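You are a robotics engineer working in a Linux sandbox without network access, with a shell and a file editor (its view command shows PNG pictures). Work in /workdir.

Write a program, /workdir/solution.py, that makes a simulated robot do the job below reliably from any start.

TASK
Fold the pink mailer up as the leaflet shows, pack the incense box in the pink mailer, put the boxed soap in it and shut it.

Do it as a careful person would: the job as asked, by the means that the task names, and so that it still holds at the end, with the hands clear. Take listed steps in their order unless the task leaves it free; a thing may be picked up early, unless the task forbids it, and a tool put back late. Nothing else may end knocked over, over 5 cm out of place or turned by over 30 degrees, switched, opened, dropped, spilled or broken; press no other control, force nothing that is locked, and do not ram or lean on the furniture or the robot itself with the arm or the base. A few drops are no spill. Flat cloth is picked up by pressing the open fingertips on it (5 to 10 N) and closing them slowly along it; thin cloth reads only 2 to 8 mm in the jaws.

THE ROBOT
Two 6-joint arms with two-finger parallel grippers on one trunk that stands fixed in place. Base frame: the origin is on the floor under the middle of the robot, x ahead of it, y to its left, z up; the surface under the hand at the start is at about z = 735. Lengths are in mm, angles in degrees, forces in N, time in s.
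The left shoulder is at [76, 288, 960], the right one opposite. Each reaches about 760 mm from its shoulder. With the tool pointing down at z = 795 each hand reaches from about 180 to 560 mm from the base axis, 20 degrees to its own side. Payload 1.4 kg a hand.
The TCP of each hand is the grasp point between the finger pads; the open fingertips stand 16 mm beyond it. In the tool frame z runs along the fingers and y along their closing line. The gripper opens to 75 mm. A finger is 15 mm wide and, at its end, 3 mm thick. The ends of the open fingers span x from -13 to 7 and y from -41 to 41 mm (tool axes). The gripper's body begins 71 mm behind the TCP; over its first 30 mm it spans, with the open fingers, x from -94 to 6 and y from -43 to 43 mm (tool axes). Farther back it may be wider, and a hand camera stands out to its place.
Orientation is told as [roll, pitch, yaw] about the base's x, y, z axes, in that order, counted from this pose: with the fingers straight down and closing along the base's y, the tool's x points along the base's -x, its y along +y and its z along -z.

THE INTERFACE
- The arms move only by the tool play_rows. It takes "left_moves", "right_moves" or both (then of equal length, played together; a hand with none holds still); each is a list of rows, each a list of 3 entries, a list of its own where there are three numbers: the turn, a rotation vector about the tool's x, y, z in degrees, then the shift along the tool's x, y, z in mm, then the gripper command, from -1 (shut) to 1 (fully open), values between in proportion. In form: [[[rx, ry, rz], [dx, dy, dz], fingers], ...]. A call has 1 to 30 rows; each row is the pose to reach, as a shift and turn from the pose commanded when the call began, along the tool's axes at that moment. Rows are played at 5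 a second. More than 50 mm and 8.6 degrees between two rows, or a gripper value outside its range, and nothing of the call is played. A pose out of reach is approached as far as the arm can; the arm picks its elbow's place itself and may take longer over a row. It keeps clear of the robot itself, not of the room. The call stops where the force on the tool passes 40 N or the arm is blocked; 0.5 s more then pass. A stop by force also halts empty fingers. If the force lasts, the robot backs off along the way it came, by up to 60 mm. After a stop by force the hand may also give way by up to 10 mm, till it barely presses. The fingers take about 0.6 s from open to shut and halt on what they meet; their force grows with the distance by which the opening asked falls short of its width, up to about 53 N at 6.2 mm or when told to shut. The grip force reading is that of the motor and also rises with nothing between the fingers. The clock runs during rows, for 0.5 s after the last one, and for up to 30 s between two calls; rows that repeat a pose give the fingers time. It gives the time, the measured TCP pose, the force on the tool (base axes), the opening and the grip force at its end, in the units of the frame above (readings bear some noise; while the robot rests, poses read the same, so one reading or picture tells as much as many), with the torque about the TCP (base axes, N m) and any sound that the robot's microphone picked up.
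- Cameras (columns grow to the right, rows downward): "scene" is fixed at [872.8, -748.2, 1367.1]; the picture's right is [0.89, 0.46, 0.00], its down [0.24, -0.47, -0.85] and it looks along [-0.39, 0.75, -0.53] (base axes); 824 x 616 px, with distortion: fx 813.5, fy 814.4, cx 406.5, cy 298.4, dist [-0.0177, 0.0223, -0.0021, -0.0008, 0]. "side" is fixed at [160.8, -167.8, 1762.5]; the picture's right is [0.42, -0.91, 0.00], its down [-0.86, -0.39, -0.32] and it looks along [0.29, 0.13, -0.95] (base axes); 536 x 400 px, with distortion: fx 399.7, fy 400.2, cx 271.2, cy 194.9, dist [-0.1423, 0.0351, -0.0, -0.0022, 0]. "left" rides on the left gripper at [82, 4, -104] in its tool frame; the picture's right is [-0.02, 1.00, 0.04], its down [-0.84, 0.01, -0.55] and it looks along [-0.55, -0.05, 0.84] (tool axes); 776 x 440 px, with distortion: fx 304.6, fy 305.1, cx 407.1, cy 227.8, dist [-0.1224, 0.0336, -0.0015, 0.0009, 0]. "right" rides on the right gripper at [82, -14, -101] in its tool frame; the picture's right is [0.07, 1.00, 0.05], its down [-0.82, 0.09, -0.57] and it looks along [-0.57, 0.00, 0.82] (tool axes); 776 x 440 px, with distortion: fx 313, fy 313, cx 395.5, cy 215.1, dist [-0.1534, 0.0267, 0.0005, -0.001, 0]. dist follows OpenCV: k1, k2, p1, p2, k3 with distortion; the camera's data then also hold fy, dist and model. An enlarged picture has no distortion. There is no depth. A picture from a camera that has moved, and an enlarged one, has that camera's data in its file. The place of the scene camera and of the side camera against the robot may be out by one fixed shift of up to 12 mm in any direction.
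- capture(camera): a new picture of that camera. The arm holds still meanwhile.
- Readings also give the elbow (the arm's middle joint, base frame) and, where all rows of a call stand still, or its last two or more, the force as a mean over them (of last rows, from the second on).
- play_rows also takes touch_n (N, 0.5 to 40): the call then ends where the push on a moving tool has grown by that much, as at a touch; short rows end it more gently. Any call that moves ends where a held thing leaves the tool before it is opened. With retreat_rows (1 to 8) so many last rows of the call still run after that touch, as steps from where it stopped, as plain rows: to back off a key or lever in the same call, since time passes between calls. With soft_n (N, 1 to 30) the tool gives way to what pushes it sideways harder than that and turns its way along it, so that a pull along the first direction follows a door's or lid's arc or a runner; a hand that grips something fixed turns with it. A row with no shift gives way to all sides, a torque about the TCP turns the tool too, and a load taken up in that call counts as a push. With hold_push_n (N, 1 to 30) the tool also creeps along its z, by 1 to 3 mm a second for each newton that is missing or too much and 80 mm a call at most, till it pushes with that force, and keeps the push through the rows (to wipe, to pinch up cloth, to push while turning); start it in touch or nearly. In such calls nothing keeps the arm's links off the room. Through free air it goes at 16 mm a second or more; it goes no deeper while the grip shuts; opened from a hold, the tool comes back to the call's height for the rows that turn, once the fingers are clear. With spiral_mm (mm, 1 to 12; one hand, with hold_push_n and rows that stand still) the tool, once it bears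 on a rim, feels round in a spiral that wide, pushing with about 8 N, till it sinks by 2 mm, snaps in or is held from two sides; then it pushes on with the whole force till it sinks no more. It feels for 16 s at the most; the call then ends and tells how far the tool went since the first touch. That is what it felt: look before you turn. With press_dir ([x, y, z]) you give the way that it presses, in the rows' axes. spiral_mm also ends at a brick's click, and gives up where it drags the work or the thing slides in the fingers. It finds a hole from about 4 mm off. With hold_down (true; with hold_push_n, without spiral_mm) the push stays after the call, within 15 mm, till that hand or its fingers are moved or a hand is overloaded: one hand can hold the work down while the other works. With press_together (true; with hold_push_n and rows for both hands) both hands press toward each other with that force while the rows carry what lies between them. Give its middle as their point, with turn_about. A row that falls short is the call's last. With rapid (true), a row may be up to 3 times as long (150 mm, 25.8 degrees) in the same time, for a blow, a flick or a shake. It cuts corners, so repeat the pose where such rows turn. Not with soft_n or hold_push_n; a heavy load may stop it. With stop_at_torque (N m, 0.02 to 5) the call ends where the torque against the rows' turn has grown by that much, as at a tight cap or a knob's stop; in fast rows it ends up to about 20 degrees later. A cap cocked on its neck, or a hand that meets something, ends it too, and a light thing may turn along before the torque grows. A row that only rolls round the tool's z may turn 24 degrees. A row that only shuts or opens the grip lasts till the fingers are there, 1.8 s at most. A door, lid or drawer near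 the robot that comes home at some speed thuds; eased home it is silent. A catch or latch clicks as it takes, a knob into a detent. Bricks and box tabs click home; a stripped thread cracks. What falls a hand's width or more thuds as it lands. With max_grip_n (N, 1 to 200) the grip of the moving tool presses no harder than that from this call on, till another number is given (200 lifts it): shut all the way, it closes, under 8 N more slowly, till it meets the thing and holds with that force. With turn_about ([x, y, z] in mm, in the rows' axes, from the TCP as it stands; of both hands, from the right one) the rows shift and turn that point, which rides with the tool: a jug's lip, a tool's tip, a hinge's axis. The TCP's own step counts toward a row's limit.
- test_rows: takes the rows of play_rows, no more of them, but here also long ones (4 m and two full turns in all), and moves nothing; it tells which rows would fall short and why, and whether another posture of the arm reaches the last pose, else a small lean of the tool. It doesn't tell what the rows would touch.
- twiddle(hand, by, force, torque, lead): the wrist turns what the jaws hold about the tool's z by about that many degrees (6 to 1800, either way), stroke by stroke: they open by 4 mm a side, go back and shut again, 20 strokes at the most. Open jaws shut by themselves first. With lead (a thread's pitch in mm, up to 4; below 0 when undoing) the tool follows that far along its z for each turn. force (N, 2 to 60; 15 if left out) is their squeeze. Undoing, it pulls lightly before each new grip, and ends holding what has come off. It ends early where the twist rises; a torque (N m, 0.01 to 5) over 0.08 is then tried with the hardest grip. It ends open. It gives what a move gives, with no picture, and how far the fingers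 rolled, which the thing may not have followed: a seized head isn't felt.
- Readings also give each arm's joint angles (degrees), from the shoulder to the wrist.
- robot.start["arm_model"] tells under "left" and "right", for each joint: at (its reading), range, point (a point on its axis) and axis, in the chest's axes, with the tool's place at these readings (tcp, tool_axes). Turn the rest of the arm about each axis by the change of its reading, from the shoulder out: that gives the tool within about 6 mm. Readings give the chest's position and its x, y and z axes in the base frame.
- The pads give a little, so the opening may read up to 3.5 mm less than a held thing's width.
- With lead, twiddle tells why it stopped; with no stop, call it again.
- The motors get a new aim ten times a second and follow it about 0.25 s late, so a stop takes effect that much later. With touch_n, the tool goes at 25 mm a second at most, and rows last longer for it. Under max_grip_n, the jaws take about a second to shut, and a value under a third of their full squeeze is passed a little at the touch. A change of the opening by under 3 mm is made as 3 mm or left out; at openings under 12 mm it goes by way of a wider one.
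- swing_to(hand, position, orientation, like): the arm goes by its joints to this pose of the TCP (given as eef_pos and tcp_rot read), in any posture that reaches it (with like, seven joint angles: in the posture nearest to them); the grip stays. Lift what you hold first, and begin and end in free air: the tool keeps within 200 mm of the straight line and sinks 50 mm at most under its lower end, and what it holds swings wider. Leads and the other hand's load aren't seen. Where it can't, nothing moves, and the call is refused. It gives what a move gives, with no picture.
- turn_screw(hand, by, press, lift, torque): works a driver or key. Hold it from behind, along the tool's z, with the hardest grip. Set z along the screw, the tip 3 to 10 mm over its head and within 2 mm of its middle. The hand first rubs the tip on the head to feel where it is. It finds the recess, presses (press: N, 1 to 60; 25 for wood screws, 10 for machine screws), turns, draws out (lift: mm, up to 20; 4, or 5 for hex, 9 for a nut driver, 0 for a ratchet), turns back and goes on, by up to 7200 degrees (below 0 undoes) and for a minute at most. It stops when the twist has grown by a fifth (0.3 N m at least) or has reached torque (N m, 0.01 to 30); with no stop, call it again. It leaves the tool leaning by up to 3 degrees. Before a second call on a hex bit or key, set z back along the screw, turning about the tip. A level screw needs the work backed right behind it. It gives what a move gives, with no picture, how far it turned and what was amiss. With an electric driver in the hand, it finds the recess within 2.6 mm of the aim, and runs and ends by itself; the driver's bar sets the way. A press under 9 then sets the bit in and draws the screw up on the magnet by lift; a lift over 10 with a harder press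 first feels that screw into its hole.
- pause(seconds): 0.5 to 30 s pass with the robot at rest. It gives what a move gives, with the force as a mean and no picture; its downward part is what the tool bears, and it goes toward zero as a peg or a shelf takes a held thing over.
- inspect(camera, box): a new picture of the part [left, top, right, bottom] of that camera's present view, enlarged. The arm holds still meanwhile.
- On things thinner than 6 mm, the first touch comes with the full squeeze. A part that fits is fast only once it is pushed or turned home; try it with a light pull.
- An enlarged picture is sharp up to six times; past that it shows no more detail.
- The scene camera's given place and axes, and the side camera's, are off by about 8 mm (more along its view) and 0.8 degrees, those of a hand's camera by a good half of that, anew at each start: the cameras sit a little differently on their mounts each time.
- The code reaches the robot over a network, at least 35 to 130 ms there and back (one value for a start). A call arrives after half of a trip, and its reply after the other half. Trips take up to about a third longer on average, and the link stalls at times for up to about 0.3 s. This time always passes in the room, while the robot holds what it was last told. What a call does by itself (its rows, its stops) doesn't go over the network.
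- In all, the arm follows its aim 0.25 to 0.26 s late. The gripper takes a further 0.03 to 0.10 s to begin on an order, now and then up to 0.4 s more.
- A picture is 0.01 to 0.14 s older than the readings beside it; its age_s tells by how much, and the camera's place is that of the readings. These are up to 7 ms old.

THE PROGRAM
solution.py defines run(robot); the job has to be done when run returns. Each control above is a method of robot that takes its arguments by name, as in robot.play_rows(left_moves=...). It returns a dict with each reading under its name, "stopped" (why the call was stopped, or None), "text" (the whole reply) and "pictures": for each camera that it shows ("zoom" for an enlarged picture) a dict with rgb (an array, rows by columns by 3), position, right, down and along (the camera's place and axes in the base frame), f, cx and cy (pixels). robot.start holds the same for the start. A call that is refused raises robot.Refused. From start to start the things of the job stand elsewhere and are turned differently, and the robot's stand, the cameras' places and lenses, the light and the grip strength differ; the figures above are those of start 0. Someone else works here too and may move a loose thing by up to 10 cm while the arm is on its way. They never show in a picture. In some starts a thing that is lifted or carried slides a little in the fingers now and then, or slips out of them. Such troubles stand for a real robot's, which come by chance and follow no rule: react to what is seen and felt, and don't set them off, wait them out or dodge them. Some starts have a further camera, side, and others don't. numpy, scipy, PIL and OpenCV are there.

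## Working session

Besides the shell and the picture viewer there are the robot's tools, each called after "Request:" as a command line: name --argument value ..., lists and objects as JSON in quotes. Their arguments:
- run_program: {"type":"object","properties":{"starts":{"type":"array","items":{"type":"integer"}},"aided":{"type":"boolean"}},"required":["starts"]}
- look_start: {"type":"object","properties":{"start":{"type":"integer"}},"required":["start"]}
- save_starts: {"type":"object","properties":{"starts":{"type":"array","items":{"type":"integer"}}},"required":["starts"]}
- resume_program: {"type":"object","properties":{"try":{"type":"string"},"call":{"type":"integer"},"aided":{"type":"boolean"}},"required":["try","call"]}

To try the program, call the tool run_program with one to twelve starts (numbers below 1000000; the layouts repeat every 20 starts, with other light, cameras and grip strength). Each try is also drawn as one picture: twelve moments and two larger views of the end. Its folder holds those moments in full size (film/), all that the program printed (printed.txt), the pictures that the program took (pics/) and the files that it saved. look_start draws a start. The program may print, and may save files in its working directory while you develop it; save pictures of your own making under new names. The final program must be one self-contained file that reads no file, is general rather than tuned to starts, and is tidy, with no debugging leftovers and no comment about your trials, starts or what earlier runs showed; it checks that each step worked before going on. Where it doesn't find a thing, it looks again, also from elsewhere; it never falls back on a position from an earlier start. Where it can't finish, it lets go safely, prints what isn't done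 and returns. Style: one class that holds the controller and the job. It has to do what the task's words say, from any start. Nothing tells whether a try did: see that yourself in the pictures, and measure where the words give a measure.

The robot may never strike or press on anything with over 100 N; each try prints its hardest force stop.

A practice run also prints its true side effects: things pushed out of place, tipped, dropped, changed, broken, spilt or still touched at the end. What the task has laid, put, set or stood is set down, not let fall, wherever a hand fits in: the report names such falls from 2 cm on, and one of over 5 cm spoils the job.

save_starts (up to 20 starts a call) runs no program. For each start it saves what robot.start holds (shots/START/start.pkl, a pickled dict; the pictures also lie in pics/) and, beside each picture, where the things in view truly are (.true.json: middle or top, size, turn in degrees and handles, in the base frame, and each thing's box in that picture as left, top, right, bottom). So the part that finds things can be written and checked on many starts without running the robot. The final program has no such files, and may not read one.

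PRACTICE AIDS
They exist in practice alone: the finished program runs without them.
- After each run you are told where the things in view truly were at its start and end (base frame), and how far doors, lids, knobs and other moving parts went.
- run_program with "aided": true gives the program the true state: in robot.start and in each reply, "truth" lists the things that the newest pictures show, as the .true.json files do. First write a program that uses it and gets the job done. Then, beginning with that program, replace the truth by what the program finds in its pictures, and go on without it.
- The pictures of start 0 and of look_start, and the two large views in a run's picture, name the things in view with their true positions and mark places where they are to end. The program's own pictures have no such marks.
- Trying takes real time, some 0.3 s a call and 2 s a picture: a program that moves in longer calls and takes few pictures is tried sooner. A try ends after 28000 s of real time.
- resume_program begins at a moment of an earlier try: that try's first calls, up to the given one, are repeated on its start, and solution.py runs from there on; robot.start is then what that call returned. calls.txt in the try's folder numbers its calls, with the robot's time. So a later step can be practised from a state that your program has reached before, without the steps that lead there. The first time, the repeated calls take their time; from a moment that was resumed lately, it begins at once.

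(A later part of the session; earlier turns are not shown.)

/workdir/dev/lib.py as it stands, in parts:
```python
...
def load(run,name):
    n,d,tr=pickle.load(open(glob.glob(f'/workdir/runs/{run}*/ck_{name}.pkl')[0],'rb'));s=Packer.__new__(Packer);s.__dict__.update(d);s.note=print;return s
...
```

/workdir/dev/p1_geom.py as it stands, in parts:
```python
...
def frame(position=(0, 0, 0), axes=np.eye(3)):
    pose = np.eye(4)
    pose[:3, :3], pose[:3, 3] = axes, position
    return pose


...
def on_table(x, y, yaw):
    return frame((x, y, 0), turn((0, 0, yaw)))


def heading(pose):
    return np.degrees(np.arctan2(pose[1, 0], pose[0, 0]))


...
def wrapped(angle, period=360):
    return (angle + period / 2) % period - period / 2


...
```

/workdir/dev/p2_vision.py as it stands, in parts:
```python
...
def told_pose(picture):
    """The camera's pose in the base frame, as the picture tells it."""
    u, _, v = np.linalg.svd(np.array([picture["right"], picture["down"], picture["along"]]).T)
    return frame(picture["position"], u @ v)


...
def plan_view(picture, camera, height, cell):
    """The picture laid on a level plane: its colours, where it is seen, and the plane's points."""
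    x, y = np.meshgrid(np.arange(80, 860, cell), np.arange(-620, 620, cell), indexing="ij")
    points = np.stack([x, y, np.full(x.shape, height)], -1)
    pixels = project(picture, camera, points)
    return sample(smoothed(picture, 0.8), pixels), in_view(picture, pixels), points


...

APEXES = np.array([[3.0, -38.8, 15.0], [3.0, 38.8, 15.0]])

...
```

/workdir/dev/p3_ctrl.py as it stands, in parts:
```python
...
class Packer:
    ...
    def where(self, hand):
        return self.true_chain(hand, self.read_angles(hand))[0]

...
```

```bash
cd /workdir/dev; cat p4_job.py
```

```text
    # ------------------------------------------------------------ stops on the mailer

    def at(self, hand, place, yaw=0.0, lean=(0, 0), opening=0.0, push=(0, 0, 0), finger=0):
        """A stop in the mailer's frame, given for the right hand and mirrored for the left.

        At yaw 0 the gripper's nose points to the lid. With finger, place is that of one finger's end.
        """
        s = SIDE[hand]
        pose = hand_pose(np.multiply(place, (s, 1, 1)), 90 + s * yaw, (s * lean[0], lean[1]))
        offset = s * finger * opening / 2
        return stop(self.mailer @ pose @ frame((0, -offset, 0)), opening,
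                    self.mailer[:3, :3] @ np.multiply(push, (s, 1, 1)), offset)

    def on_panel(self, hand, name, folds, place, yaw=0.0, lean=(0, 0), opening=0.0, push=(0, 0, 0), finger=0):
        """Like at(), with place and push given on the flat blank and carried along by the folds."""
        pose = panel_pose(sided("right", name), {sided("right", crease): angle for crease, angle in folds.items()})
        return self.at(hand, carry(pose, place), yaw, lean, opening, pose[:3, :3] @ push, finger)

    def lag(self, hand):
        """How far the hand stands from its goal, in the mailer's axes as at() takes them."""
        return (self.where(hand) - self.arms[hand].goal)[:3, 3] @ self.mailer[:3, :3] * (SIDE[hand], 1, 1)

    def rise(self, hand, height=110.0):
        """Lets go of any push and lifts the hand straight up to a height."""
        goal = self.arms[hand].goal
        self.go(hand, [stop(goal), stop(frame((0, 0, max(0, height - goal[2, 3]))) @ goal)], 25)

    def approach(self, hand, point, height=110.0, within=1.5):
        """Goes over a stop at a safe height, sets the jaws there, and comes down to it."""
        above = stop(frame((0, 0, max(0, height - point.pose[2, 3]))) @ point.pose, point.opening)
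        self.go(hand, above, 35, 200)
        self.go(hand, above)
        self.go(hand, point)
        self.settle(hand, within=within)

    def stand_by(self, hand):
        self.rise(hand)
        self.go(hand, self.at(hand, (230, -30, 125), 30), 35)

    def hold(self, hand, u, v, yaw=0.0, lean=(25, 0), force=24.0):
        """Presses the mailer down on the table."""
        def spot(z, push=0.0):
            return self.at(hand, (u, v, z), yaw, lean, 0, (0, 0, -push))

        self.rise(hand)
        self.go(hand, [spot(110), spot(12)])
        self.go(hand, [spot(CARD), spot(0, force)], 6)

    # ------------------------------------------------------------ folding

    def look(self, *cameras, **loose):
        """Updates the mailer's place, and the folds that are loose by so many degrees, from new pictures."""
        views = [new_view(self.capture(camera), self.camera_pose(camera)) for camera in cameras]
        state = dict(self.folds, x=self.mailer[0, 3], y=self.mailer[1, 3], yaw=heading(self.mailer))
        state, agreeing = fit_mailer(views, state, dict(loose, x=10, y=10, yaw=5))
        self.note("look", agreeing, {k: round(float(state[k]), 1) for k in ("x", "y", "yaw", *loose)})
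        self.mailer = on_table(*(state.pop(key) for key in ("x", "y", "yaw")))
        self.folds = state

    def fork(self, hand, name, heel, out, opening=OPENING, roll=0):
        """Bends a panel up: one finger presses at heel, behind its crease, the other lifts its edge.

        out is the direction to the edge. A flat panel is held by the fingertip's very end, so its stroke is short.
        """
        yaw, inner = (0, 1) if out[0] else (90, out[1])
        force, grip, angle = (25, 15, 24) if self.folds.get(name, 0) < 3 else (19, 8.5, 41)

        def tip(z, lean, share=0.0, width=None):
            push = share * force * np.r_[np.multiply(out, -0.2 if width else 0), -1]
            point = self.at(hand, (*heel, z), yaw, np.multiply(out, -lean) + (0, roll), width or opening, push, inner)
            point.opening -= 14 if width else 0
            return point

        self.go(hand, [tip(110, -4.5), tip(13, -4.5)])
        self.settle(hand, within=1.0)
        self.go(hand, [tip(4, -4.5), tip(1, -4.5, 1)], 4)
        self.go(hand, [tip(1, -4.5, 1, opening - 5)] * 5, 4, grip)
        width = self.width(hand)
        self.tell("squeezed")
        self.go(hand, [tip(1, 0, 1, width), tip(1, 20, 1, width), tip(1, angle, cos(angle), width)], 3)
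        self.tell("forked")
        self.robot.pause(seconds=3)
        self.go(hand, [tip(1, angle, 0.7)] * 3 + [tip(40, 22), tip(110, 0)])
        self.tell("let go")

    def loosen(self, hand, name, least, heel, out, opening=OPENING, roll=0):
        """Forks a panel till it stays up by the least angle."""
        for _ in range(7):
            self.rise(hand)
            self.go(hand, self.at(hand, (*heel, 110), 0 if out[0] else 90, (0, roll), opening))
            self.look(hand, **{"floor": 15, "back": 15, name: 20})
            if self.folds[name] > least:
                return
            try:
                self.fork(hand, name, heel, out, opening, roll)
            except Interrupted:
                self.go(hand, stop(self.arms[hand].goal, opening))

    def at_front(self, hand, v, z, opening, force=0.0, lean=(0, 0)):
        """A stop astride the front wall, told by the end of the inner finger."""
        return self.at(hand, (30, v, z), 90, lean, opening, (0, 0, -force), -1)

    def take_front(self, hand, lean=(0, 0)):
        """Closes the hand on the front wall, which sets the wall upright."""
        low = self.folds["front"] < 50
        opening, force = (74, 17) if low else (55, 0)
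        self.approach(hand, self.at_front(hand, -53, 18, opening, 0, lean), 82, 1.0)
        if low:
            self.go(hand, [self.at_front(hand, -53, 7, opening), self.at_front(hand, -53, 4, opening, force)], 4)
        for width in (50, 30, 14):
            self.go(hand, self.at_front(hand, -55, 4 if low else 10, width, force, lean), 2.5, 20)
        self.go(hand, [self.at_front(hand, -57, 9, 0, 0, lean)] * 3, 4, 20)
        self.folds["front"] = 90
        self.tell("pinched")

    def leave_front(self, hand, lean=(0, 0)):
        self.go(hand, [self.at_front(hand, -50, z, 36, 0, lean) for z in (11, 11, 11, 82)])
        self.folds["front"] = 78

    def slide_mailer(self, hand, goal):
        """With the front wall in the hand, slides the mailer to a new place."""
        step, begin = difference(goal, self.mailer), self.mailer
        way = []
        for t in np.linspace(0, 1, 9)[1:]:
            self.mailer = nudged(begin, t * step)
            way.append(self.at_front(hand, -57, 8, 0))
        self.go(hand, way, 10)
        self.settle(hand, within=2)

    def crease_front(self, hand):
        self.go(hand, [self.at_front(hand, -58 + lean / 12, 4, 0, 6, (28 * (lean > 20), lean)) for lean in (0, 20, 45, 56)], 5)
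        self.tell("creased")
        self.robot.pause(seconds=4)
        self.go(hand, [self.at_front(hand, -56, 6, 0, 4, (0, 20)), self.at_front(hand, -57, 8, 0)], 6)

    def raise_back(self, begin, end):
        def tip(angle, push=0.0, out=0.0):
            depth, gap = (np.interp(angle, (5, 30, 90, 140), span) for span in ((9, 18, 28, 35), (14, 18, 7, 5)))
            point = self.on_panel("right", "tuck", {"back": angle, "lid": 11 * push}, (77.6 - depth + out, 256, -gap),
                                  np.interp(angle, (60, 140), (20, 80)), (np.interp(angle, (60, 140), (55, 40)), np.interp(angle, (30, 100), (-8, 14))), 0,
                                  (-0.5 * push * (angle < 80), 0, push))
            point.pose[2, 3] = max(point.pose[2, 3], 5)
            return point

        self.go("right", [self.at("right", (170, 130, 150), 20, (45, -10)), tip(begin + 8, out=70), tip(begin, out=30)])
        self.settle("right", within=2)
        self.go("right", tip(begin), 8)
        for a in np.linspace(begin, end, 7)[1:]:
            self.go("right", tip(a, min(1.1, (a - begin) / 20)), 10)
            self.tell("a%d" % a)
        self.robot.pause(seconds=4)
        self.go("right", [tip(a) for a in np.linspace(end, 0.45 * end, 6)[1:]], 15)
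        self.folds["back"] = 0.54 * end
        self.go("right", tip(0.45 * end, out=110))

    def fold_ear(self, hand, wall, begin=0):
        """Folds an ear far inwards, so that it springs back to about square; a loose wall leans with it."""
        upright = self.folds[wall]
        leaning = (upright, 90, 88, 76) if upright < 85 else [upright] * 4

        def tip(angle, push=0.0, gap=3.0):
            folds = {wall: np.interp(angle, (0, 30, 90, 140), leaning), wall + " ear": angle}
            v, yaw, lean = (86, -90, np.interp(angle, (30, 100), (0, -17))) if wall == "back" else (-86, -80, 0)
            return self.on_panel(hand, wall + " ear", folds, (132, v, -gap), yaw, (38, lean), 0, (0, 0, push))

        def beside(point, out, up):
            return stop(frame(self.mailer[:3, :3] @ (SIDE[hand] * out, 0, up)) @ point.pose, 0)

        self.go(hand, [beside(tip(begin, gap=22), 45, 70), beside(tip(begin, gap=22), 25, 5), tip(begin, gap=18)])
        self.settle(hand, within=2)
        for a in (0, 30, 60, 90, 115, 135, 148):
            if a >= begin:
                self.go(hand, tip(a, 1.4), 7)
                self.tell("a%d" % a)
        self.robot.pause(seconds=4)
        self.tell("over")
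        self.go(hand, [tip(a) for a in (115, 90, 65)], 12)
        self.folds[f"{hand} {wall} ear"] = 85
        self.go(hand, beside(tip(65), 65, 70))
        self.tell("ear")

    def at_side(self, hand, z, opening, force=0.0, tilt=0.0, v=9.0):
        """A stop astride the ears or the side wall, with the mailer tilted about that side's foot."""
        point = self.at(hand, (90 + opening / 15, v, z), 0, (0, -36), opening, (0, 0, -force))
        point.pose = about(carry(self.mailer, (SIDE[hand] * 93, 0, 0)), SIDE[hand] * tilt * self.mailer[:3, 1]) @ point.pose
        return point

    def square_walls(self, hand):
        """Sets the back and the front upright; the other hand keeps them so by pinching both its ears."""
        def tip(angle, u=116.0, push=0.0):
            folds = {"back": angle, "lid": self.folds["lid"] + 2}
            return self.on_panel(hand, "wing", folds, (u, 180, -6), -90, (50, 0), 0, (0, 0, push))

        other = OTHER[hand]
        self.approach(other, self.at_side(other, 16, 44))
        self.go(other, self.at_side(other, 6, 22, 6), 4)
        self.look(hand, front=15, back=15, lid=5)
        behind = self.folds["back"] - 10
        self.go(hand, [tip(behind, 175), tip(behind)], 20)
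        self.go(hand, [tip(80, push=0.3), tip(86, push=0.3)], 6)
        self.settle(hand, within=1.0)
        self.tell("pushed")
        self.go(other, [self.at_side(other, 9, 0)] * 5, 4, 25)
        self.go(other, [self.at_side(other, 6, 0, 10)] * 2, 4, 6)
        self.snap("clamped", ("scene", hand))
        self.go(hand, [tip(75), tip(75, 175)])
        self.folds["back"] = 88
        self.stand_by(hand)
        self.take_front(hand, (36, -2))
        self.go(other, [self.at_side(other, 6, 0, 10)] * 3, 4, 30)
        self.leave_front(hand, (36, -2))
        self.folds["front"] = 88
        self.stand_by(hand)
        self.snap("square", ("scene", hand))

    def astride(self, hand, down, lean, outside):
        """A stop with one finger behind the outer wall and one on the inner wall, which slopes down by an angle."""
        u, z = 87 - 45 * cos(down) - 1.5 * sin(down), 70 - 45 * sin(down) + 1.5 * cos(down)
        return self.at(hand, (u, 25, z), 0, (lean, -47), (outside - u) / cos(lean), (0, 0, -2.5 * cos(down) - 1), 1)

    def under_side(self, hand, outer, top, inner, push=0.0, lean=50.0, opening=0.0, out=0.0):
        """A stop with the back of the inner finger under the end of the side's three panels."""
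        slant = max(0, 99 - lean - outer - top - inner)
        return self.on_panel(hand, "inner", dict(outer=outer, top=top, inner=inner),
                             (224.5 - 16 * cos(slant) + out, np.interp(outer, (30, 85), (-20, 25)), -16 * sin(slant)), 0,
                             (lean, np.interp(outer, (0, 85), (-10, -47))), opening,
                             (-1.2 * push * sin(slant), 0, push), 1)

    def lift_side(self, hand):
        other = OTHER[hand]
        self.approach(hand, self.under_side(hand, 3, 3, 3, out=32))
        self.go(other, self.at_side(other, 9, 0, 0, 7), 3)
        self.tell("tilted")
        self.go(hand, self.under_side(hand, 3, 3, 3, out=-2), 5)
        self.go(other, self.at_side(other, 7, 0, 8, -1), 3)
        self.tell("down")
        for way in [(18, 9, 8, 1.2), (40, 6, 6, 1), (65, 6, 6, 1), (89, 7, 7, 1, 45)]:
            self.go(hand, self.under_side(hand, *way), 7)
            self.tell(str(way[:3]))

    def lock_side(self, hand):
        def deep(u, z, opening, force=0.0):
            return self.at(hand, (u, 25, z), 0, (0, -47), opening, (0, 0, -force))

        for way in [(91, 20, 16, 2, 40, 64), (91, 46, 15, 2, 32, 66)]:
            self.go(hand, self.under_side(hand, *way), 7)
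            self.tell(str(way[:3]))
        for way in [(0, 26, 99), (15, 22, 96), (35, 18, 95), (55, 10, 95)]:
            self.go(hand, self.astride(hand, *way), 4, 10)
            self.tell("d%d" % way[0])
        self.go(hand, deep(78, 16, 38), 3)
        self.settle(hand, within=3)
        self.tell("low")
        self.clicks = 0
        self.go(hand, [deep(*way) for way in [(81, 17, 28), (85, 18, 19), (89, 18, 10), (90, 18, 0)] for _ in range(3)], 3, 30)
        self.tell("squeezed")
        for force in (0, 12, 22):
            self.go(hand, [deep(88, 15, opening, force) for opening in (0, 12, 12, 12, 0, 0)], 3)
            self.tell("eased")
            if self.clicks >= 2:
                break
        self.folds.update({f"{hand} {name}": 90 for name in ("outer", "top", "inner", "front ear", "back ear")})
        self.go(hand, [deep(89, 18, 30)] * 2)
        self.tell("opened")

    # ------------------------------------------------------------ shutting

    def fold_wing(self, hand, begin=0):
        def tip(angle, push=0.0, gap=3.0):
            folds = dict(back=self.folds["back"], lid=self.folds["lid"] + 2 * push * cos(angle), wing=angle)
            return self.on_panel(hand, "wing", folds, (124, 176, -gap), -90, (38, np.interp(angle, (30, 100), (0, -17))),
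                                 0, (0, 0, push))

        def beside(point, out, up):
            return stop(frame(self.mailer[:3, :3] @ (SIDE[hand] * out, 0, up)) @ point.pose, 0)

        self.go(hand, [beside(tip(begin, gap=22), 70, 20), beside(tip(begin, gap=22), 35, 5), tip(begin, gap=18)])
        self.settle(hand, within=2)
        for a in (0, 30, 60, 90, 115, 135, 148):
            if a >= begin:
                self.go(hand, tip(a, 2.2), 7)
                self.snap("a%d" % a) if a in (60, 115) else self.tell("a%d" % a)
        self.robot.pause(seconds=4)
        self.snap("over")
        self.go(hand, [tip(a) for a in (115, 90, 65)], 12)
        self.folds[f"{hand} wing"] = 85
        self.go(hand, beside(tip(65), 75, 20))
        self.tell("wing")

    def at_tuck(self, lid, tuck, opening=0.0, out=0.0, push=(0, 0, 0)):
        """A stop of the right hand astride the tuck flap."""
        point = self.on_panel("right", "tuck", dict(back=90), (48 + out, 262 + 0.8 * out, CARD / 2), 90, (50, 0), opening)
        upright, folded = (self.mailer @ panel_pose("tuck", dict(back=90, lid=k * lid, tuck=k * tuck)) for k in (0, 1))
        return stop(folded @ inverse(upright) @ point.pose, opening, self.mailer[:3, :3] @ push)

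    def fold_tuck(self):
        """Twists the tuck flap forward while the left hand backs the mailer."""
        def behind(gap, push=0.0):
            return self.at("left", (3, 67 + gap, 38), 0, (65, 7), 0, (0, -push, 0))

        lid = self.folds["lid"]
        way = [self.at("left", (190, 60, 110), 0, (35, 0)), self.at("left", (130, 95, 50), 0, (65, 7)), behind(25), behind(12)]
        self.move(30, 200, left=way, right=[self.at_tuck(lid, 0, 40, 90), self.at_tuck(lid, 0, 40, 45)])
        self.settle(*HANDS, within=1.5)
        self.move(10, 40, left=behind(0), right=[self.at_tuck(lid, 0, 40)] + [self.at_tuck(lid, 0)] * 5)
        self.tell("pinched")
        self.move(5, left=behind(0, 0.5), right=[self.at_tuck(lid - 3, a - lid, push=(0, 1.2, -2)) for a in (25, 50, 90)])
        self.robot.pause(seconds=4)
        self.tell("twisted")
        self.move(8, left=behind(0), right=[self.at_tuck(lid + 2, 46, opening) for opening in (0, 30, 30, 30)])
        self.move(left=way[::-1], right=self.at_tuck(lid + 2, 46, 30, 70))
        self.folds["tuck"] = 45

    def over_hinge(self, lid, press=0.0, brace=0.0, gap=0.0):
        """A stop of the left hand with one finger behind the back wall and the other on the lid."""
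        pose = panel_pose("lid", dict(back=90, lid=lid))
        front = carry(pose, (0, 182, -4 - gap))
        _, run, drop = (0, 62 + gap, 54 + gap / 2) - front
        return self.at("left", front, 90, (50, -np.degrees(np.arctan2(drop, run))), min(OPENING, np.hypot(run, drop)),
                       press * pose[:3, 2] - (0, brace, 0), 1)

    def on_tuck(self, lid, tuck, push=0.0, drag=0.0, gap=2.5):
        return self.on_panel("right", "tuck", dict(back=90, lid=lid, tuck=tuck), (4, 276, -gap), 80, (25, -24), 0, (0, drag, push))

    def lower_lid(self):
        lid, tuck = self.folds["lid"], self.folds["tuck"]
        self.go("right", [self.at("right", (100, -60, 235), 80, (40, -35)), self.on_tuck(lid, tuck, gap=25)], 25, 200)
        self.settle("right", within=1.5)
        for way in [(lid, tuck), (15, tuck + 5, 1.3), (24, tuck + 18, 2.3), (37, tuck + 22, 2.3), (50, tuck + 24, 2.3)]:
            self.go("right", self.on_tuck(*way), 5)
            self.tell(str(way))

    def tuck_in(self):
        self.go("left", [self.at("left", (150, 60, 150), 70, (45, 20), 75), self.over_hinge(50, gap=30), self.over_hinge(50, gap=8)], 25, 200)
        self.settle("left", within=1)
        self.go("left", [self.over_hinge(50, 0.5)] * 3, 4)
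        self.tell("over")
        for tuck in (85, 100):
            self.move(4, right=self.on_tuck(50, tuck, 3.6), left=self.over_hinge(50, 0.5, 1.3))
            self.tell("t%d" % tuck)
        self.settle(*HANDS, within=1, rounds=2)
        self.tell("settled")
        for lid in (53, 60, 67):
            self.move(3, right=self.on_tuck(lid, 112, 3.6, 0.5), left=self.over_hinge(lid, 1.5, 1.3))
            self.settle(*HANDS, within=1, rounds=2)
            self.snap("l%d" % lid, ("right",))
```

```bash
cd /workdir/dev; cat lib.py show.py dry.py d.sh e_close.py shapes.py; ls ../runs | tail -30; ls ../shots/0 ../shots/0/pics
```

```text
import glob,pickle
exec(''.join(open(f).read() for f in sorted(glob.glob('/workdir/dev/p[0-9]*.py'))));exec(open('/workdir/dev/shapes.py').read())
np.set_printoptions(precision=1,suppress=True,linewidth=200)
def load(run,name):
    n,d,tr=pickle.load(open(glob.glob(f'/workdir/runs/{run}*/ck_{name}.pkl')[0],'rb'));s=Packer.__new__(Packer);s.__dict__.update(d);s.note=print;return s
def _pc(p):
    g=np.stack(np.meshgrid(np.arange(-228,228,4.),np.arange(-122,294,4.)),-1).reshape(-1,2);o=p.outline[:,:2].astype(np.float32)
    g=g[np.all((g>=o.min(0))&(g<=o.max(0)),1)];g=[q for q in g if cv2.pointPolygonTest(o,tuple(q),False)>=0]
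    for a,b in zip(o,np.roll(o,1,0)): g+=list(np.linspace(a,b,int(np.linalg.norm(a-b)/3)+2))
    return np.c_[np.array(g),np.full(len(g),1.5)]
PC={k:_pc(p) for k,p in PANELS.items()}
def check(s,folds,lim=25,**pts):
    qs={h:s.arms[h].angles for h in HANDS};ws={h:s.arms[h].opening for h in HANDS};o=[]
    for h,p in pts.items():
        qs[h]=s.angles_for(h,p.pose,qs[h])[0];ws[h]=p.opening;m=np.linalg.norm(difference(p.pose,s.true_chain(h,qs[h])[0]))
        o.append('%s q%s%s'%(h[0].upper(),qs[h].round().astype(int),' MISS %.0f'%m if m>1 else ''))
        A=arm_cloud(s,h,qs[h],ws[h],True);T=cKDTree(A)
        if A[:,2].min()<lim:o.append('table %.0f %s'%(A[:,2].min(),NAMES[A[:,2].argmin()]))
        for k,v in PC.items():
            d,j=T.query(carry(s.mailer@panel_pose(k,folds),v),distance_upper_bound=lim);i=d.argmin()
            if d[i]<lim:o.append('%s %.0f %s'%(k,d[i],NAMES[j[i]]))
    c=clearance(s,qs,ws)
    if len(pts)>1 and c[0]<45:o.append('ARMS %.0f %s'%c[:2])
    if c[2]<55:o.append('SHELF %.0f'%c[2])
    return ' | '.join(o)
TN={'front wall':'front','back wall':'back','lid':'lid','tuck flap':'tuck'}
for _s in HANDS:
    for _a,_b in (('front ear','front ear'),('back ear','back ear'),('outer wall','outer'),('wall top','top'),('inner wall','inner'),('lid wing','wing')): TN[_s+' '+_a]=_s+' '+_b
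def snapload(f):
    d=pickle.load(open(f,'rb'));d['pic']['rgb']=cv2.imread(f[:-3]+'png')[:,:,::-1];return d
def true_state(T,off=(0,0,0)):
    m=T['pink mailer'];return dict({b:T['pink mailer '+a]['now'] for a,b in TN.items() if 'pink mailer '+a in T},x=m['centre'][0]+off[0],y=m['centre'][1]+off[1],yaw=m['yaw']+off[2])
def overlay(v,st):
    im=v.picture['rgb'][:,:,::-1].copy();P,T,N=visible_edges(v,panel_poses(st));sc=edge_scores(v,v.sharp,P,T)
    for p,c in zip(project(v.picture,v.camera,P),sc):
        if abs(p).max()<3000: cv2.circle(im,tuple(int(round(x)) for x in p),1,(0,255,0) if c>.3 else (255,0,0),-1)
    return im
def tile(ims,cols,f='/tmp/a.jpg',k=1):
    ims=list(ims)
    while len(ims)%cols: ims.append(ims[0]*0)
    cv2.imwrite(f,cv2.resize(np.vstack([np.hstack(ims[i:i+cols]) for i in range(0,len(ims),cols)]),None,fx=k,fy=k,interpolation=cv2.INTER_AREA))
# show.py [run-prefix] [cols] [width] [filter]: prints log of newest run and tiles its snaps into /tmp/a.jpg
import sys,glob,cv2,numpy as np,os,re
a=sys.argv[1:]+[None]*4
run=sorted(glob.glob('/workdir/runs/'+(a[0] if a[0] and a[0]!='-' else '')+'*'))[-1];cols=int(a[1] or 3);w=int(a[2] or 520);h=w*3//4
print(run)
if not a[3] and os.path.exists(run+'/log.txt'): print(open(run+'/log.txt').read()[-7000:])
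ims=[]
cv2.imwrite('/tmp/a.jpg',np.zeros((8,8,3),np.uint8))
for f in sorted(glob.glob(run+'/s[0-9]*.png')):
    if a[3] and not re.search(a[3],os.path.basename(f)): continue
    im=cv2.imread(f)
    if im.shape[1]/im.shape[0]>1.5: m=(im.shape[1]-im.shape[0]*4//3)//2;im=im[:,m:-m]
    im=cv2.resize(im,(w,h),interpolation=cv2.INTER_AREA);im=(255*np.clip(im/np.percentile(im,99.5),0,1)**.75).astype(np.uint8)
    cv2.putText(im,os.path.basename(f)[1:-4],(4,16),0,.5,(0,255,255),1,cv2.LINE_AA);ims.append(im)
if ims:
    cols=min(cols,len(ims))
    while len(ims)%cols: ims.append(ims[0]*0)
    cv2.imwrite('/tmp/a.jpg',np.vstack([np.hstack(ims[i:i+cols]) for i in range(0,len(ims),cols)]))
import sys,os,inspect as insp
os.chdir('/tmp');src=open('/workdir/solution.py').read();exec(compile(src,'/workdir/solution.py','exec'));exec(open('/workdir/dev/shapes.py').read())
n,d,tr=pickle.loads(zlib.decompress(base64.b64decode(STATE)))
LIM=float(sys.argv[1]) if len(sys.argv)>1 else 22
CL=float(sys.argv[2]) if len(sys.argv)>2 else 10
def _pc(p):
    g=np.stack(np.meshgrid(np.arange(-228,228,4.),np.arange(-122,294,4.)),-1).reshape(-1,2);o=p.outline[:,:2].astype(np.float32)
    g=g[np.all((g>=o.min(0))&(g<=o.max(0)),1)];g=[q for q in g if cv2.pointPolygonTest(o,tuple(q),False)>=0]
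    for a,b in zip(o,np.roll(o,1,0)): g+=list(np.linspace(a,b,int(np.linalg.norm(a-b)/3)+2))
    return np.c_[np.array(g),np.full(len(g),1.5)]
PC={k:_pc(p) for k,p in PANELS.items()};PN=np.concatenate([[k]*len(v) for k,v in PC.items()])
class Dry(Dev):
    dry=True;rows=0;calls=0
    def note(s,*a):pass
    def tell(s,*a):pass
    def mark(s,*a):pass
    def snap(s,*a,**k):pass
    def settle(s,*a,**k):pass
    def capture(s,*a,**k):pass
    def width(s,h):return s.arms[h].opening+12
    def look(s,*a,**k):
        for n in k: s.folds.setdefault(n,0)
    def fork(s,h,n,*a):
        Packer.fork(s,h,n,*a);s.folds[n]=7 if s.folds.get(n,0)<3 else 21
    def on_panel(s,hand,name,folds,*a,**k):
        r=Packer.on_panel(s,hand,name,folds,*a,**k);r.folds={(f if f in PANELS else hand+' '+f):v for f,v in folds.items()};r.touch=name;return r
    def command_for(s,h,pt):
        r=Packer.command_for(s,h,pt);a=s.arms[h]
        s.tr[h].append((a.aim,a.angles,a.opening,difference(pt.pose,s.true_chain(h,a.angles)[0])));return r
    def read_angles(s,h): return s.arms[h].angles
    def move(s,speed=30.,grip=None,**ways):
        ways={h:w if isinstance(w,list) else [w] for h,w in ways.items()};s.W={};s.calls+=1;K=max(map(len,ways.values()))
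        s.f1=dict(s.folds,**s.held)
        for k in range(K):
            leg={h:w[min(k,len(w)-1)] for h,w in ways.items()};s.f0=s.f1;s.held={};s.k='%d/%d'%(k,K);s.touch=getattr(s,'lt','#');s.lt='#'
            for p in leg.values():
                if hasattr(p,'folds'): s.held=p.folds;s.touch=s.lt=p.touch
            s.f1=dict(s.folds,**s.held);Packer.move(s,speed,**leg)
        o=['%s %.0f %s'%(k,*v) for k,v in s.W.items()]
        if o:
            fr=[f for f in insp.stack()[1:] if f.function!='go' and 'solution' in f.filename]
            print('<'.join('%s:%d'%(f.function,f.lineno) for f in fr[:2]),'::',' | '.join(o))
        return True
    def worst(s,k,v,lim,t):
        if v<lim and v<s.W.get(k,(1e9,))[0]: s.W[k]=(v,t+' @'+s.k)
    def play(s,cmds,*a,**kw):
        N=max(map(len,s.tr.values()));s.rows+=N
        for i in range(N):
            T={h:s.tr[h][i] if s.tr[h] else (s.arms[h].aim,s.arms[h].angles,s.arms[h].opening,np.zeros(6)) for h in HANDS}
            for k in (0,1):
                c=clearance(s,{h:T[h][k] for h in HANDS},{h:T[h][2] for h in HANDS});s.worst('shelf',c[2],48,'');s.worst('arms',c[0],LIM,c[1])
            t=(i+1)/N;f={k:s.f0.get(k,0)*(1-t)+t*v for k,v in s.f1.items()}
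            C=np.concatenate([carry(s.mailer@panel_pose(k,f),v) for k,v in PC.items()]);up=C[:,2]>6
            for h in HANDS:
                s.worst('ik '+h,-np.linalg.norm(T[h][3]),-3,str(T[h][1].round()))
                A=arm_cloud(s,h,T[h][1],T[h][2],True);near=np.char.startswith(NAMES,'f')&(NAMES!='fore')&(np.concatenate(list(CLOUDS.values()))[:,2]>-32)
                s.worst('table '+h,A[~near,2].min(),CL,NAMES[~near][A[~near,2].argmin()])
                for m,c in ((~near,up),(near,up&~np.char.endswith(PN,s.touch))):
                    if c.any():
                        dd,j=cKDTree(C[c],balanced_tree=False).query(A[m],distance_upper_bound=CL);k=dd.argmin()
                        if dd[k]<CL: s.worst(h[0].upper()+'~'+PN[c][j[k]],dd[k],CL,NAMES[m][k])
        s.tr={h:[] for h in HANDS}
        return True
if os.path.exists('/workdir/dev/dry_extra.py'): exec(open('/workdir/dev/dry_extra.py').read())
s=Dry.__new__(Dry);s.folds={};s.held={};s.__dict__.update(d);s.robot=SimpleNamespace(truth=tr,fresh=set(tr),n=0,pause=lambda **k:s.reading);s.tr={h:[] for h in HANDS}
for a in s.arms.values(): a.__dict__.setdefault('effort',np.zeros(6))
experiment(s);print('dry: rows',s.rows,'calls',s.calls)
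python3 dev/dry.py $1 $2| sed -E 's/[LR]~(front|(left|right) (front|back) ear) [0-9]+ f. @[0-9/]+( \| )?//g' | grep -v ':: $' | cut -c1-230
def experiment(s):
    s.lower_lid(); s.mark('low'); s.tuck_in(); s.snap('in')
    s.mark('in'); s.need('lid',62); s.need('tuck flap',100)
    s.move(3,right=s.on_tuck(67,100,gap=6),left=s.over_hinge(72,4)); s.tell('free')
    s.go('right',[s.on_tuck(67,100,gap=18),s.at("right",(150,-90,95),40,(26,-20))],15)
    for l,f in ((80,4),(88,5),(90,10),(90,18)):
        s.go('left',s.over_hinge(l,f),3); s.tell('l%d'%l)
    s.robot.pause(seconds=4); s.snap('pressed')
    s.rise('left',150); s.tell('up'); s.robot.pause(seconds=10); s.snap('end!',('scene','right'))
from scipy.spatial import ConvexHull,cKDTree
def _box(x,y,z): return np.array([[a,b,c] for a in x for b in y for c in z],float)
def _cyl(a,b,r):
    a=np.array(a,float);b=np.array(b,float);d=(b-a)/np.linalg.norm(b-a);u=np.cross(d,[.3,.5,.81]);u/=np.linalg.norm(u);v=np.cross(d,u)
    return np.array([e+r*(u*np.cos(t)+v*np.sin(t)) for e in(a,b) for t in np.arange(10)*np.pi/5])
SECT=[(0,-6.5,2.3),(-29,-32,7),(-54,-55,18),(-69,-94,24),(-84,-94,24)]
def finger_hulls(s): return [np.r_[_box((a[1],6.3),(0,s*a[2]),(a[0],)),_box((b[1],6.3),(0,s*b[2]),(b[0],))] for a,b in zip(SECT,SECT[1:])]
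BODY=[_box((-94,6),(-43,43),(-85,-104)),_cyl((-44,0,-104),(-44,0,-205),30),_box((-95,-73),(-15,15),(-104,-125))]
def cloud(hulls,gap=6):
    P=[]
    for h in hulls:
        for tri in h[ConvexHull(h).simplices]:
            n=int(max(np.linalg.norm(tri-np.roll(tri,1,0),axis=1))/gap)+1
            P+=[(i*tri[0]+j*tri[1]+(n-i-j)*tri[2])/n for i in range(n+1) for j in range(n+1-i)]
    P=np.array(P);_,k=np.unique(np.round(P/gap*1.3),axis=0,return_index=True);return P[k]
CAM=[_box((-15,80),(-4,4),(-130,-140)),_box((74,102),(-14,14),(-120,-150))]
WRIST=[_cyl((36,0,0),(97,0,0),30),_box((-30,90),(-20,20),(25,48)),_cyl((0,-36,74),(0,36,74),33)]
FORE=[_box((20,225),(-20,20),(0,50))]
PARTS={'f+':finger_hulls(1),'f-':finger_hulls(-1),'body':BODY,'cam':CAM,'wrist':WRIST,'fore':FORE}
CLOUDS={k:cloud(v,12 if k=='fore' else 7) for k,v in PARTS.items()}
def part_poses(s,h,q,w,true=False):
    T,d,p=chain(s.arms[h].model,q);tip=T@FINGER_END
    c=p[5]+d[5]*((p[4]-p[5])@d[5]);x=(p[4]-c)/np.linalg.norm(p[4]-c);z=p[3]-c;z-=x*(z@x);z/=np.linalg.norm(z)
    f=(p[3]-p[2])/np.linalg.norm(p[3]-p[2]);y=np.cross(z,x)
    P={'f+':tip@frame((0,w/2,0)),'f-':tip@frame((0,-w/2,0)),'body':tip,'cam':tip,'wrist':frame(c,np.array([x,y,z]).T),'fore':frame(p[2],np.array([f,y,np.cross(f,y)]).T)}
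    G=s.true_chain(h,q)[0]@inverse(tip) if true else frame((0,0,225))
    return {k:G@v for k,v in P.items()}
NAMES=np.concatenate([[k]*len(v) for k,v in CLOUDS.items()])
def arm_cloud(s,h,q,w,true=False): return np.concatenate([carry(P,CLOUDS[k]) for k,P in part_poses(s,h,q,w,true).items()])
def clearance(s,qs,ws):
    A,B=[arm_cloud(s,h,qs[h],ws[h]) for h in HANDS]
    d,i=cKDTree(B,balanced_tree=False).query(A,distance_upper_bound=45);k=d.argmin()
    sh=min(np.hypot(np.maximum(C[:,0]-150,0),np.maximum(abs(C[:,2]-130)-30,0)).min() for C in (A,B))
    return (d[k],NAMES[k]+'/'+NAMES[i[k]],sh) if d[k]<45 else (45,'',sh)
031_start14
032_start14
033_start14
034_start14
035_start14
036_start14
037_start14
038_start14
039_start14
040_start14
041_start14
042_start14
043_start14
044_start14
045_start14
046_start14
047_start14
048_start14
049_start14
050_start14
051_start14
052_start14
053_start14
054_start14
055_start14
056_start14
057_start14
058_start14
059_start14
060_start14
../shots/0:
pics
start.pkl

../shots/0/pics:
000_left.json
000_left.png
000_left.true.json
000_right.json
000_right.png
000_right.true.json
000_scene.json
000_scene.png
000_scene.true.json
000_side.json
000_side.png
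000_side.true.json
```

```bash
cd /workdir; python3 - <<'E'
import json,glob
for i in range(20):
    T={}
    for f in glob.glob(f'shots/{i}/pics/*.true.json'):
        d=json.load(open(f))
        d=d if isinstance(d,list) else d.get('things',d)
        for t in d: T[t['name']]=t
    o=[]
    for n in T:
        if n.startswith('pink mailer '): continue
        t=T[n]; c=t.get('centre') or t.get('top')
        o.append('%s %s y%s'%(n[:8],[int(v) for v in c] if c else None,int(t.get('yaw',0))))
    print(i,len(glob.glob(f'shots/{i}/pics/*side.png')),' | '.join(sorted(o)))
print(T['incense box'],T['boxed soap'])
E
```

```text
0 1 boxed so [454, -330, 745] y-90 | incense  [442, 280, 744] y-87 | pink mai [446, -60, 736] y-57 | pressing [494, 53, 629] y-87
1 1 boxed so [437, -365, 739] y-70 | incense  [417, 238, 738] y-85 | pink mai [478, -154, 730] y17
2 1 boxed so [430, -348, 739] y-135 | incense  [482, 290, 738] y-96 | pink mai [379, -27, 730] y-107
3 1 boxed so [486, -333, 748] y-78 | incense  [416, 264, 747] y-84 | pink mai [442, -45, 739] y-100
4 1 boxed so [431, -298, 740] y-89 | incense  [484, 341, 739] y-95 | pink mai [447, 0, 731] y-72
5 1 boxed so [347, -376, 742] y-104 | incense  [369, 258, 741] y-89 | pink mai [347, -70, 733] y-97
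6 1 boxed so [381, -328, 745] y-95 | incense  [369, 328, 744] y-90 | pink mai [389, 15, 737] y-160
7 1 boxed so [391, -290, 740] y-99 | incense  [346, 380, 739] y-84 | pink mai [368, 136, 731] y-54
8 1 boxed so [401, -228, 750] y-91 | incense  [346, 387, 749] y-84 | pink mai [336, 33, 741] y-122
9 1 boxed so [444, -208, 751] y-87 | incense  [455, 391, 750] y-89 | pink mai [397, 51, 743] y-83
10 1 boxed so [488, -352, 738] y-84 | incense  [471, 269, 737] y-86 | pink mai [425, -64, 729] y-93 | pressing [530, 40, 622] y-86 | teal pyj [528, 40, 628] y0
11 1 boxed so [520, -335, 745] y-106 | incense  [446, 297, 744] y-85 | pink mai [444, -37, 737] y-83 | pressing [510, 82, 630] y-85 | teal pyj [508, 82, 636] y0
12 1 boxed so [402, -235, 737] y-83 | incense  [367, 382, 736] y-84 | pink mai [365, 64, 728] y-103
13 1 boxed so [364, -317, 735] y-99 | incense  [353, 299, 734] y-86 | pink mai [342, -26, 727] y-52
14 1 boxed so [439, -341, 754] y-99 | incense  [421, 310, 753] y-90 | pink mai [419, -46, 745] y-113 | pressing [466, 69, 638] y-89
15 1 boxed so [421, -314, 745] y-93 | incense  [421, 304, 744] y-88 | pink mai [411, 16, 736] y-57
16 1 boxed so [373, -213, 753] y-108 | incense  [335, 395, 752] y-86 | pink mai [362, 60, 744] y-120
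17 1 boxed so [463, -330, 748] y-112 | incense  [439, 284, 747] y-85 | pink mai [416, 29, 740] y-66
18 1 boxed so [388, -256, 746] y-45 | incense  [391, 364, 745] y-91 | pink mai [413, 149, 738] y-179
19 1 boxed so [402, -364, 753] y-55 | incense  [345, 297, 752] y-84 | pink mai [342, -27, 744] y-64
{'name': 'incense box', 'centre': [345.0, 297.0, 752.0], 'size': [120.0, 36.0, 18.0], 'yaw': -84.0, 'tilt': 0, 'foot_top_z': [743.0, 761.0], 'box': [518, 90, 630, 153]} {'name': 'boxed soap', 'centre': [402.0, -364.0, 753.0], 'size': [72.0, 46.0, 20.0], 'yaw': -55.0, 'tilt': 0, 'foot_top_z': [743.0, 763.0], 'box': [47, 195, 115, 250]}
```

```bash
cd /workdir; python3 - <<'E'
import cv2,numpy as np
ims=[cv2.resize(cv2.imread(f'shots/{i}/pics/000_scene.png'),(412,308),interpolation=cv2.INTER_AREA) for i in range(20)]
cv2.imwrite('/tmp/a.jpg',np.vstack([np.hstack(ims[i:i+5]) for i in range(0,20,5)]))
E
```

```text
(no output)
```

View /tmp/a.jpg

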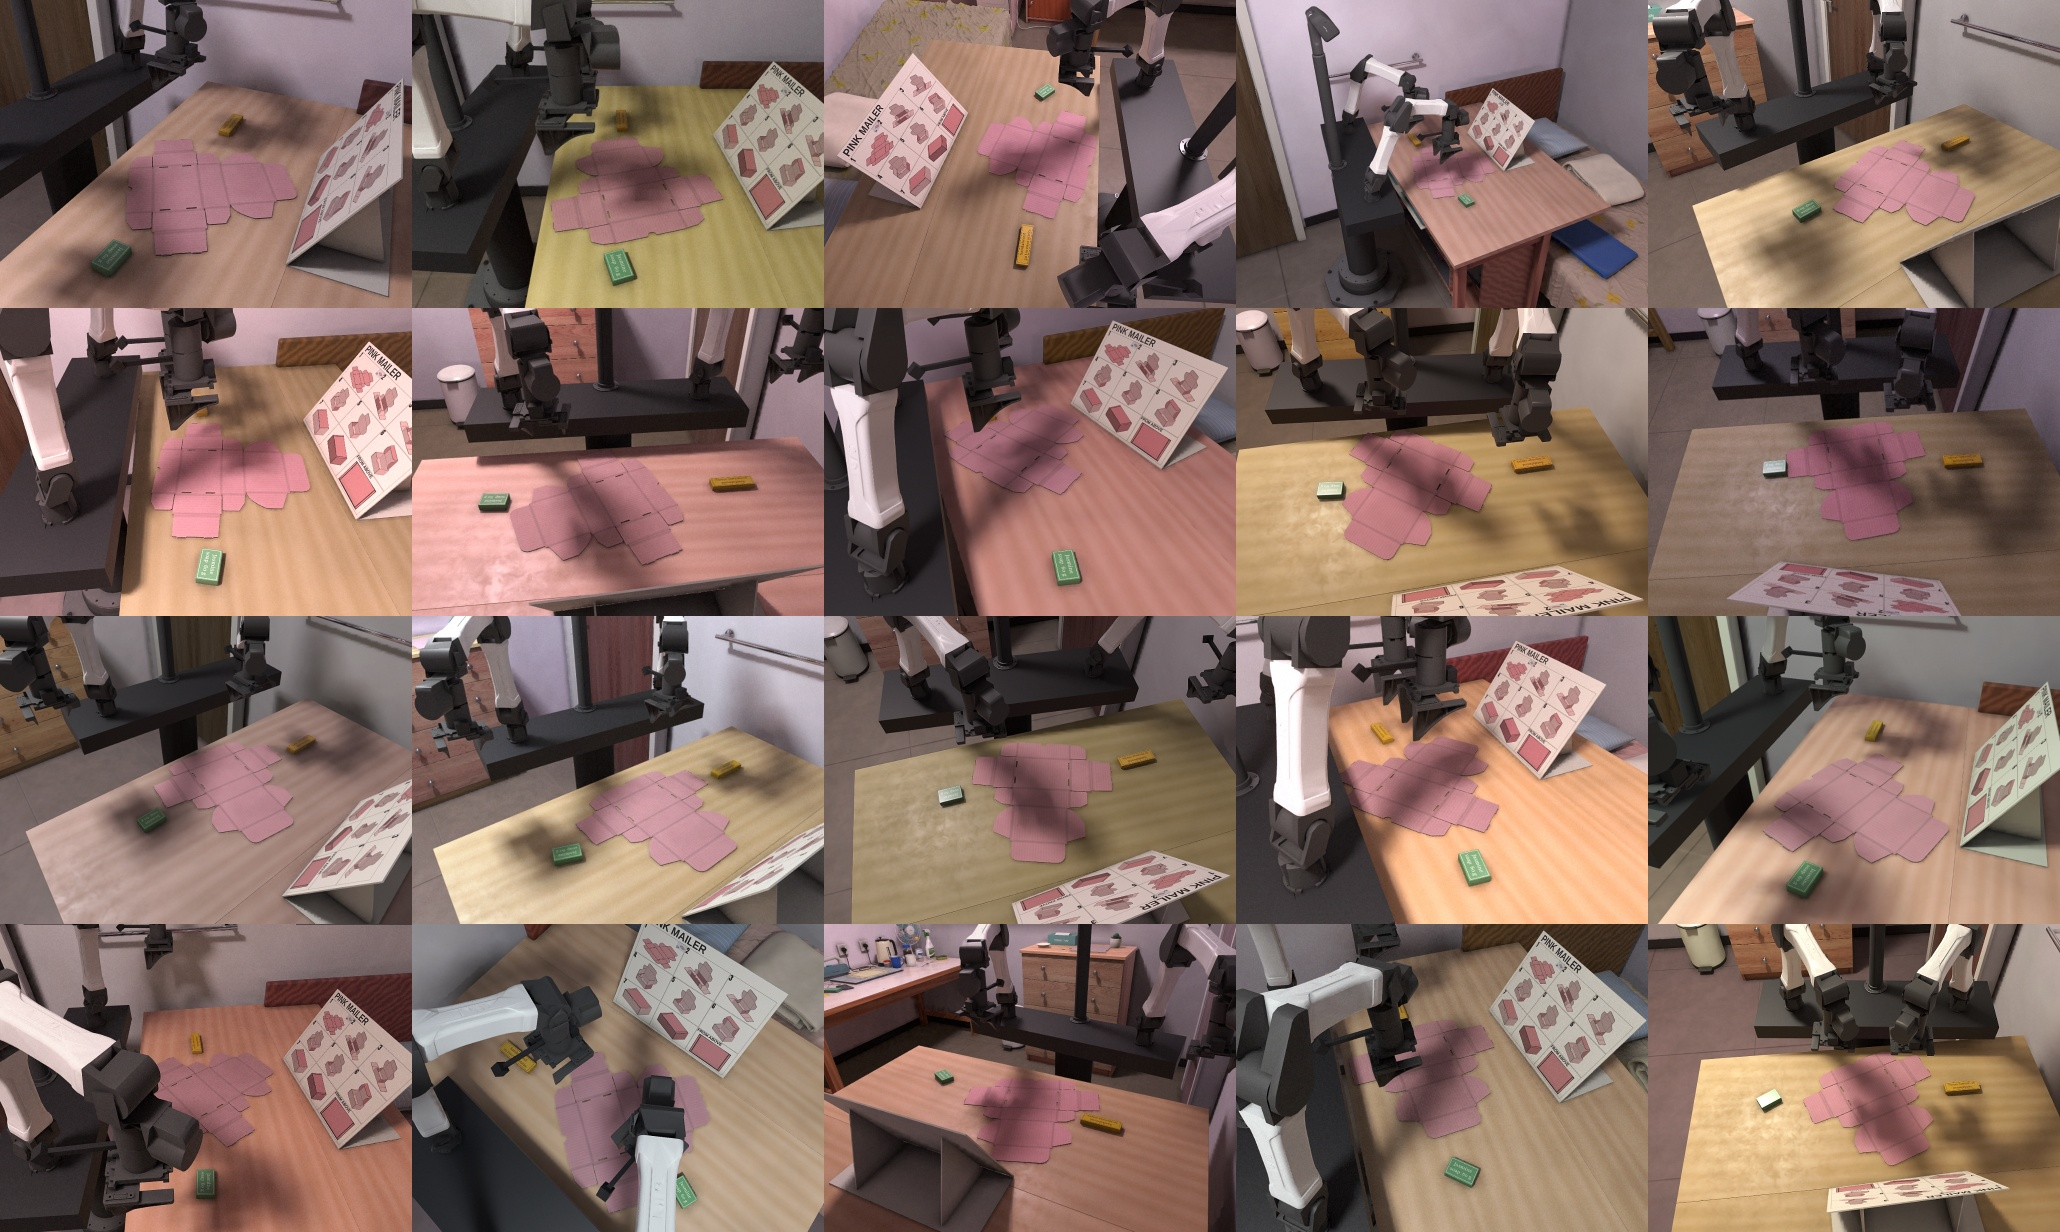

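```bash
cd /workdir/dev; python3 - <<'E'
s=open('p2_vision.py').read()
new='''ITEMS = {"incense box": SimpleNamespace(size=np.array([120.0, 36, 18]), tint=np.array([0.3, 0.4, -0.7], np.float32)),
         "boxed soap": SimpleNamespace(size=np.array([72.0, 46, 20]), tint=np.array([-0.8, 1, -0.2], np.float32))}


def find_item(picture, camera, item, cell=2.0):
    """An item's pose on the table, from the most tinted patch that has its size; None if there is none."""
    def filtered(image, operation, width):
        return cv2.morphologyEx(image, operation, cv2.getStructuringElement(cv2.MORPH_ELLIPSE, (int(width / cell) | 1,) * 2))

    colours, seen, points = plan_view(picture, camera, item.size[2] * 0.7, cell)
    tint = np.log(colours + 10) @ item.tint
    tint = filtered(np.where(seen, tint, tint.min()), cv2.MORPH_CLOSE, 8)
    ground = filtered(tint, cv2.MORPH_OPEN, 90)
    contrast = filtered(tint, cv2.MORPH_OPEN, 22) - ground
    for _ in range(4):
        peak = np.unravel_index(cv2.GaussianBlur(contrast, (0, 0), 2).argmax(), contrast.shape)
        if contrast[peak] < 0.08:
            break
        labels = cv2.connectedComponents(filtered(np.uint8(tint > ground[peak] + contrast[peak] / 2), cv2.MORPH_OPEN, 10))[1]
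        patch = labels == labels[peak]
        (x, y), sides, yaw = cv2.minAreaRect(points[patch][:, :2].astype(np.float32))
        excess = np.sort(sides)[::-1] - item.size[:2]
        if np.all((excess > -9) & (excess < 20)) and seen[cv2.dilate(np.uint8(patch), np.ones((5, 5))) > 0].all():
            return on_table(x, y, yaw + 90 * (sides[1] > sides[0]))
        contrast[patch] = 0
    return None


APEXES ='''
s=s.replace('APEXES =',new,1);open('p2_vision.py','w').write(s)
E
cat > /tmp/t.py <<'E'
exec(open('/workdir/dev/lib.py').read())
import json,time
for i in range(20):
    st=pickle.load(open(f'/workdir/shots/{i}/start.pkl','rb'));T={}
    for f in glob.glob(f'/workdir/shots/{i}/pics/*.true.json'):
        d=json.load(open(f));d=d if isinstance(d,list) else d.get('things',d)
        for t in d:T[t['name']]=t
    o=[]
    for n,it in ITEMS.items():
        for c,p in sorted(st['pictures'].items()):
            t0=time.time();r=find_item(p,frame((0,0,-T[n]['foot_top_z'][0]))@told_pose(p),it);dt=time.time()-t0
            o.append('%-13s'%('-' if r is None else '%d,%d,%d'%(*(r[:2,3]-T[n]['centre'][:2]),wrapped(heading(r)-T[n]['yaw'],180))))
        o.append('|')
    print('%2d'%i,*o)
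print(dt)
E
python3 /tmp/t.py
```

```text
 0 4,-13,0       -             -             -             | -             -             -10,11,0      -6,0,0        |
 1 -7,-3,0       -1,-36,0      -             -7,-7,0       | -             -5,-15,0      -             -             |
 2 -             -             3,-15,0       15,7,0        | -             8,14,2        -2,-13,0      -             |
 3 -11,13,0      -             -             -             | -20,26,0      11,8,-2       18,59,0       4,-4,0        |
 4 -47,-21,5     -             -             12,-1,-1      | -             -13,0,1       -4,19,-1      -             |
 5 9,18,-2       -             -             4,-1,1        | -22,30,-3     -11,-6,0      -             -             |
 6 -1,19,-1      -             -12,13,0      7,11,0        | -             11,-7,5       -8,3,0        10,10,5       |
 7 -5,0,-2       -30,-33,2     -             -             | -             -2,-7,3       10,-8,0       -2,-14,0      |
 8 -             -             2,0,-1        -             | -             1,29,1        -             7,-13,1       |
 9 -7,-5,1       -             -25,25,-1     -             | 14,-19,3      -4,22,-6      -             -3,4,-3       |
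10 9,-21,0       -             12,-12,0      -11,-15,0     | -             1,-7,0        10,-1,0       -11,-8,-1     |
11 -6,-8,-2      -             -             4,-1,0        | -41,-4,-2     -             28,6,0        5,-1,0        |
12 6,6,-1        -             5,12,0        1,15,0        | -             -18,8,-7      -             3,12,0        |
13 -7,-6,3       -18,-7,4      -             -             | -             22,3,3        -14,14,0      -7,0,0        |
14 -5,-22,0      -             -             -             | -             -             5,4,0         4,-6,0        |
15 8,5,0         176,-383,-40  18,-17,0      3,13,0        | -             -             17,0,0        4,14,3        |
16 -6,-14,6      -             -             -             | -             -1,-7,3       -17,-12,0     -6,-6,0       |
17 -             -             3,31,1        19,7,0        | -             -11,17,0      -             19,1,0        |
18 21,7,1        -41,-58,4     -             -11,-3,1      | -             -             -4,11,0       -             |
19 6,-1,-1       -             -2,13,0       -             | -             -10,16,0      -             -4,-4,0       |
0.07611274719238281
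```

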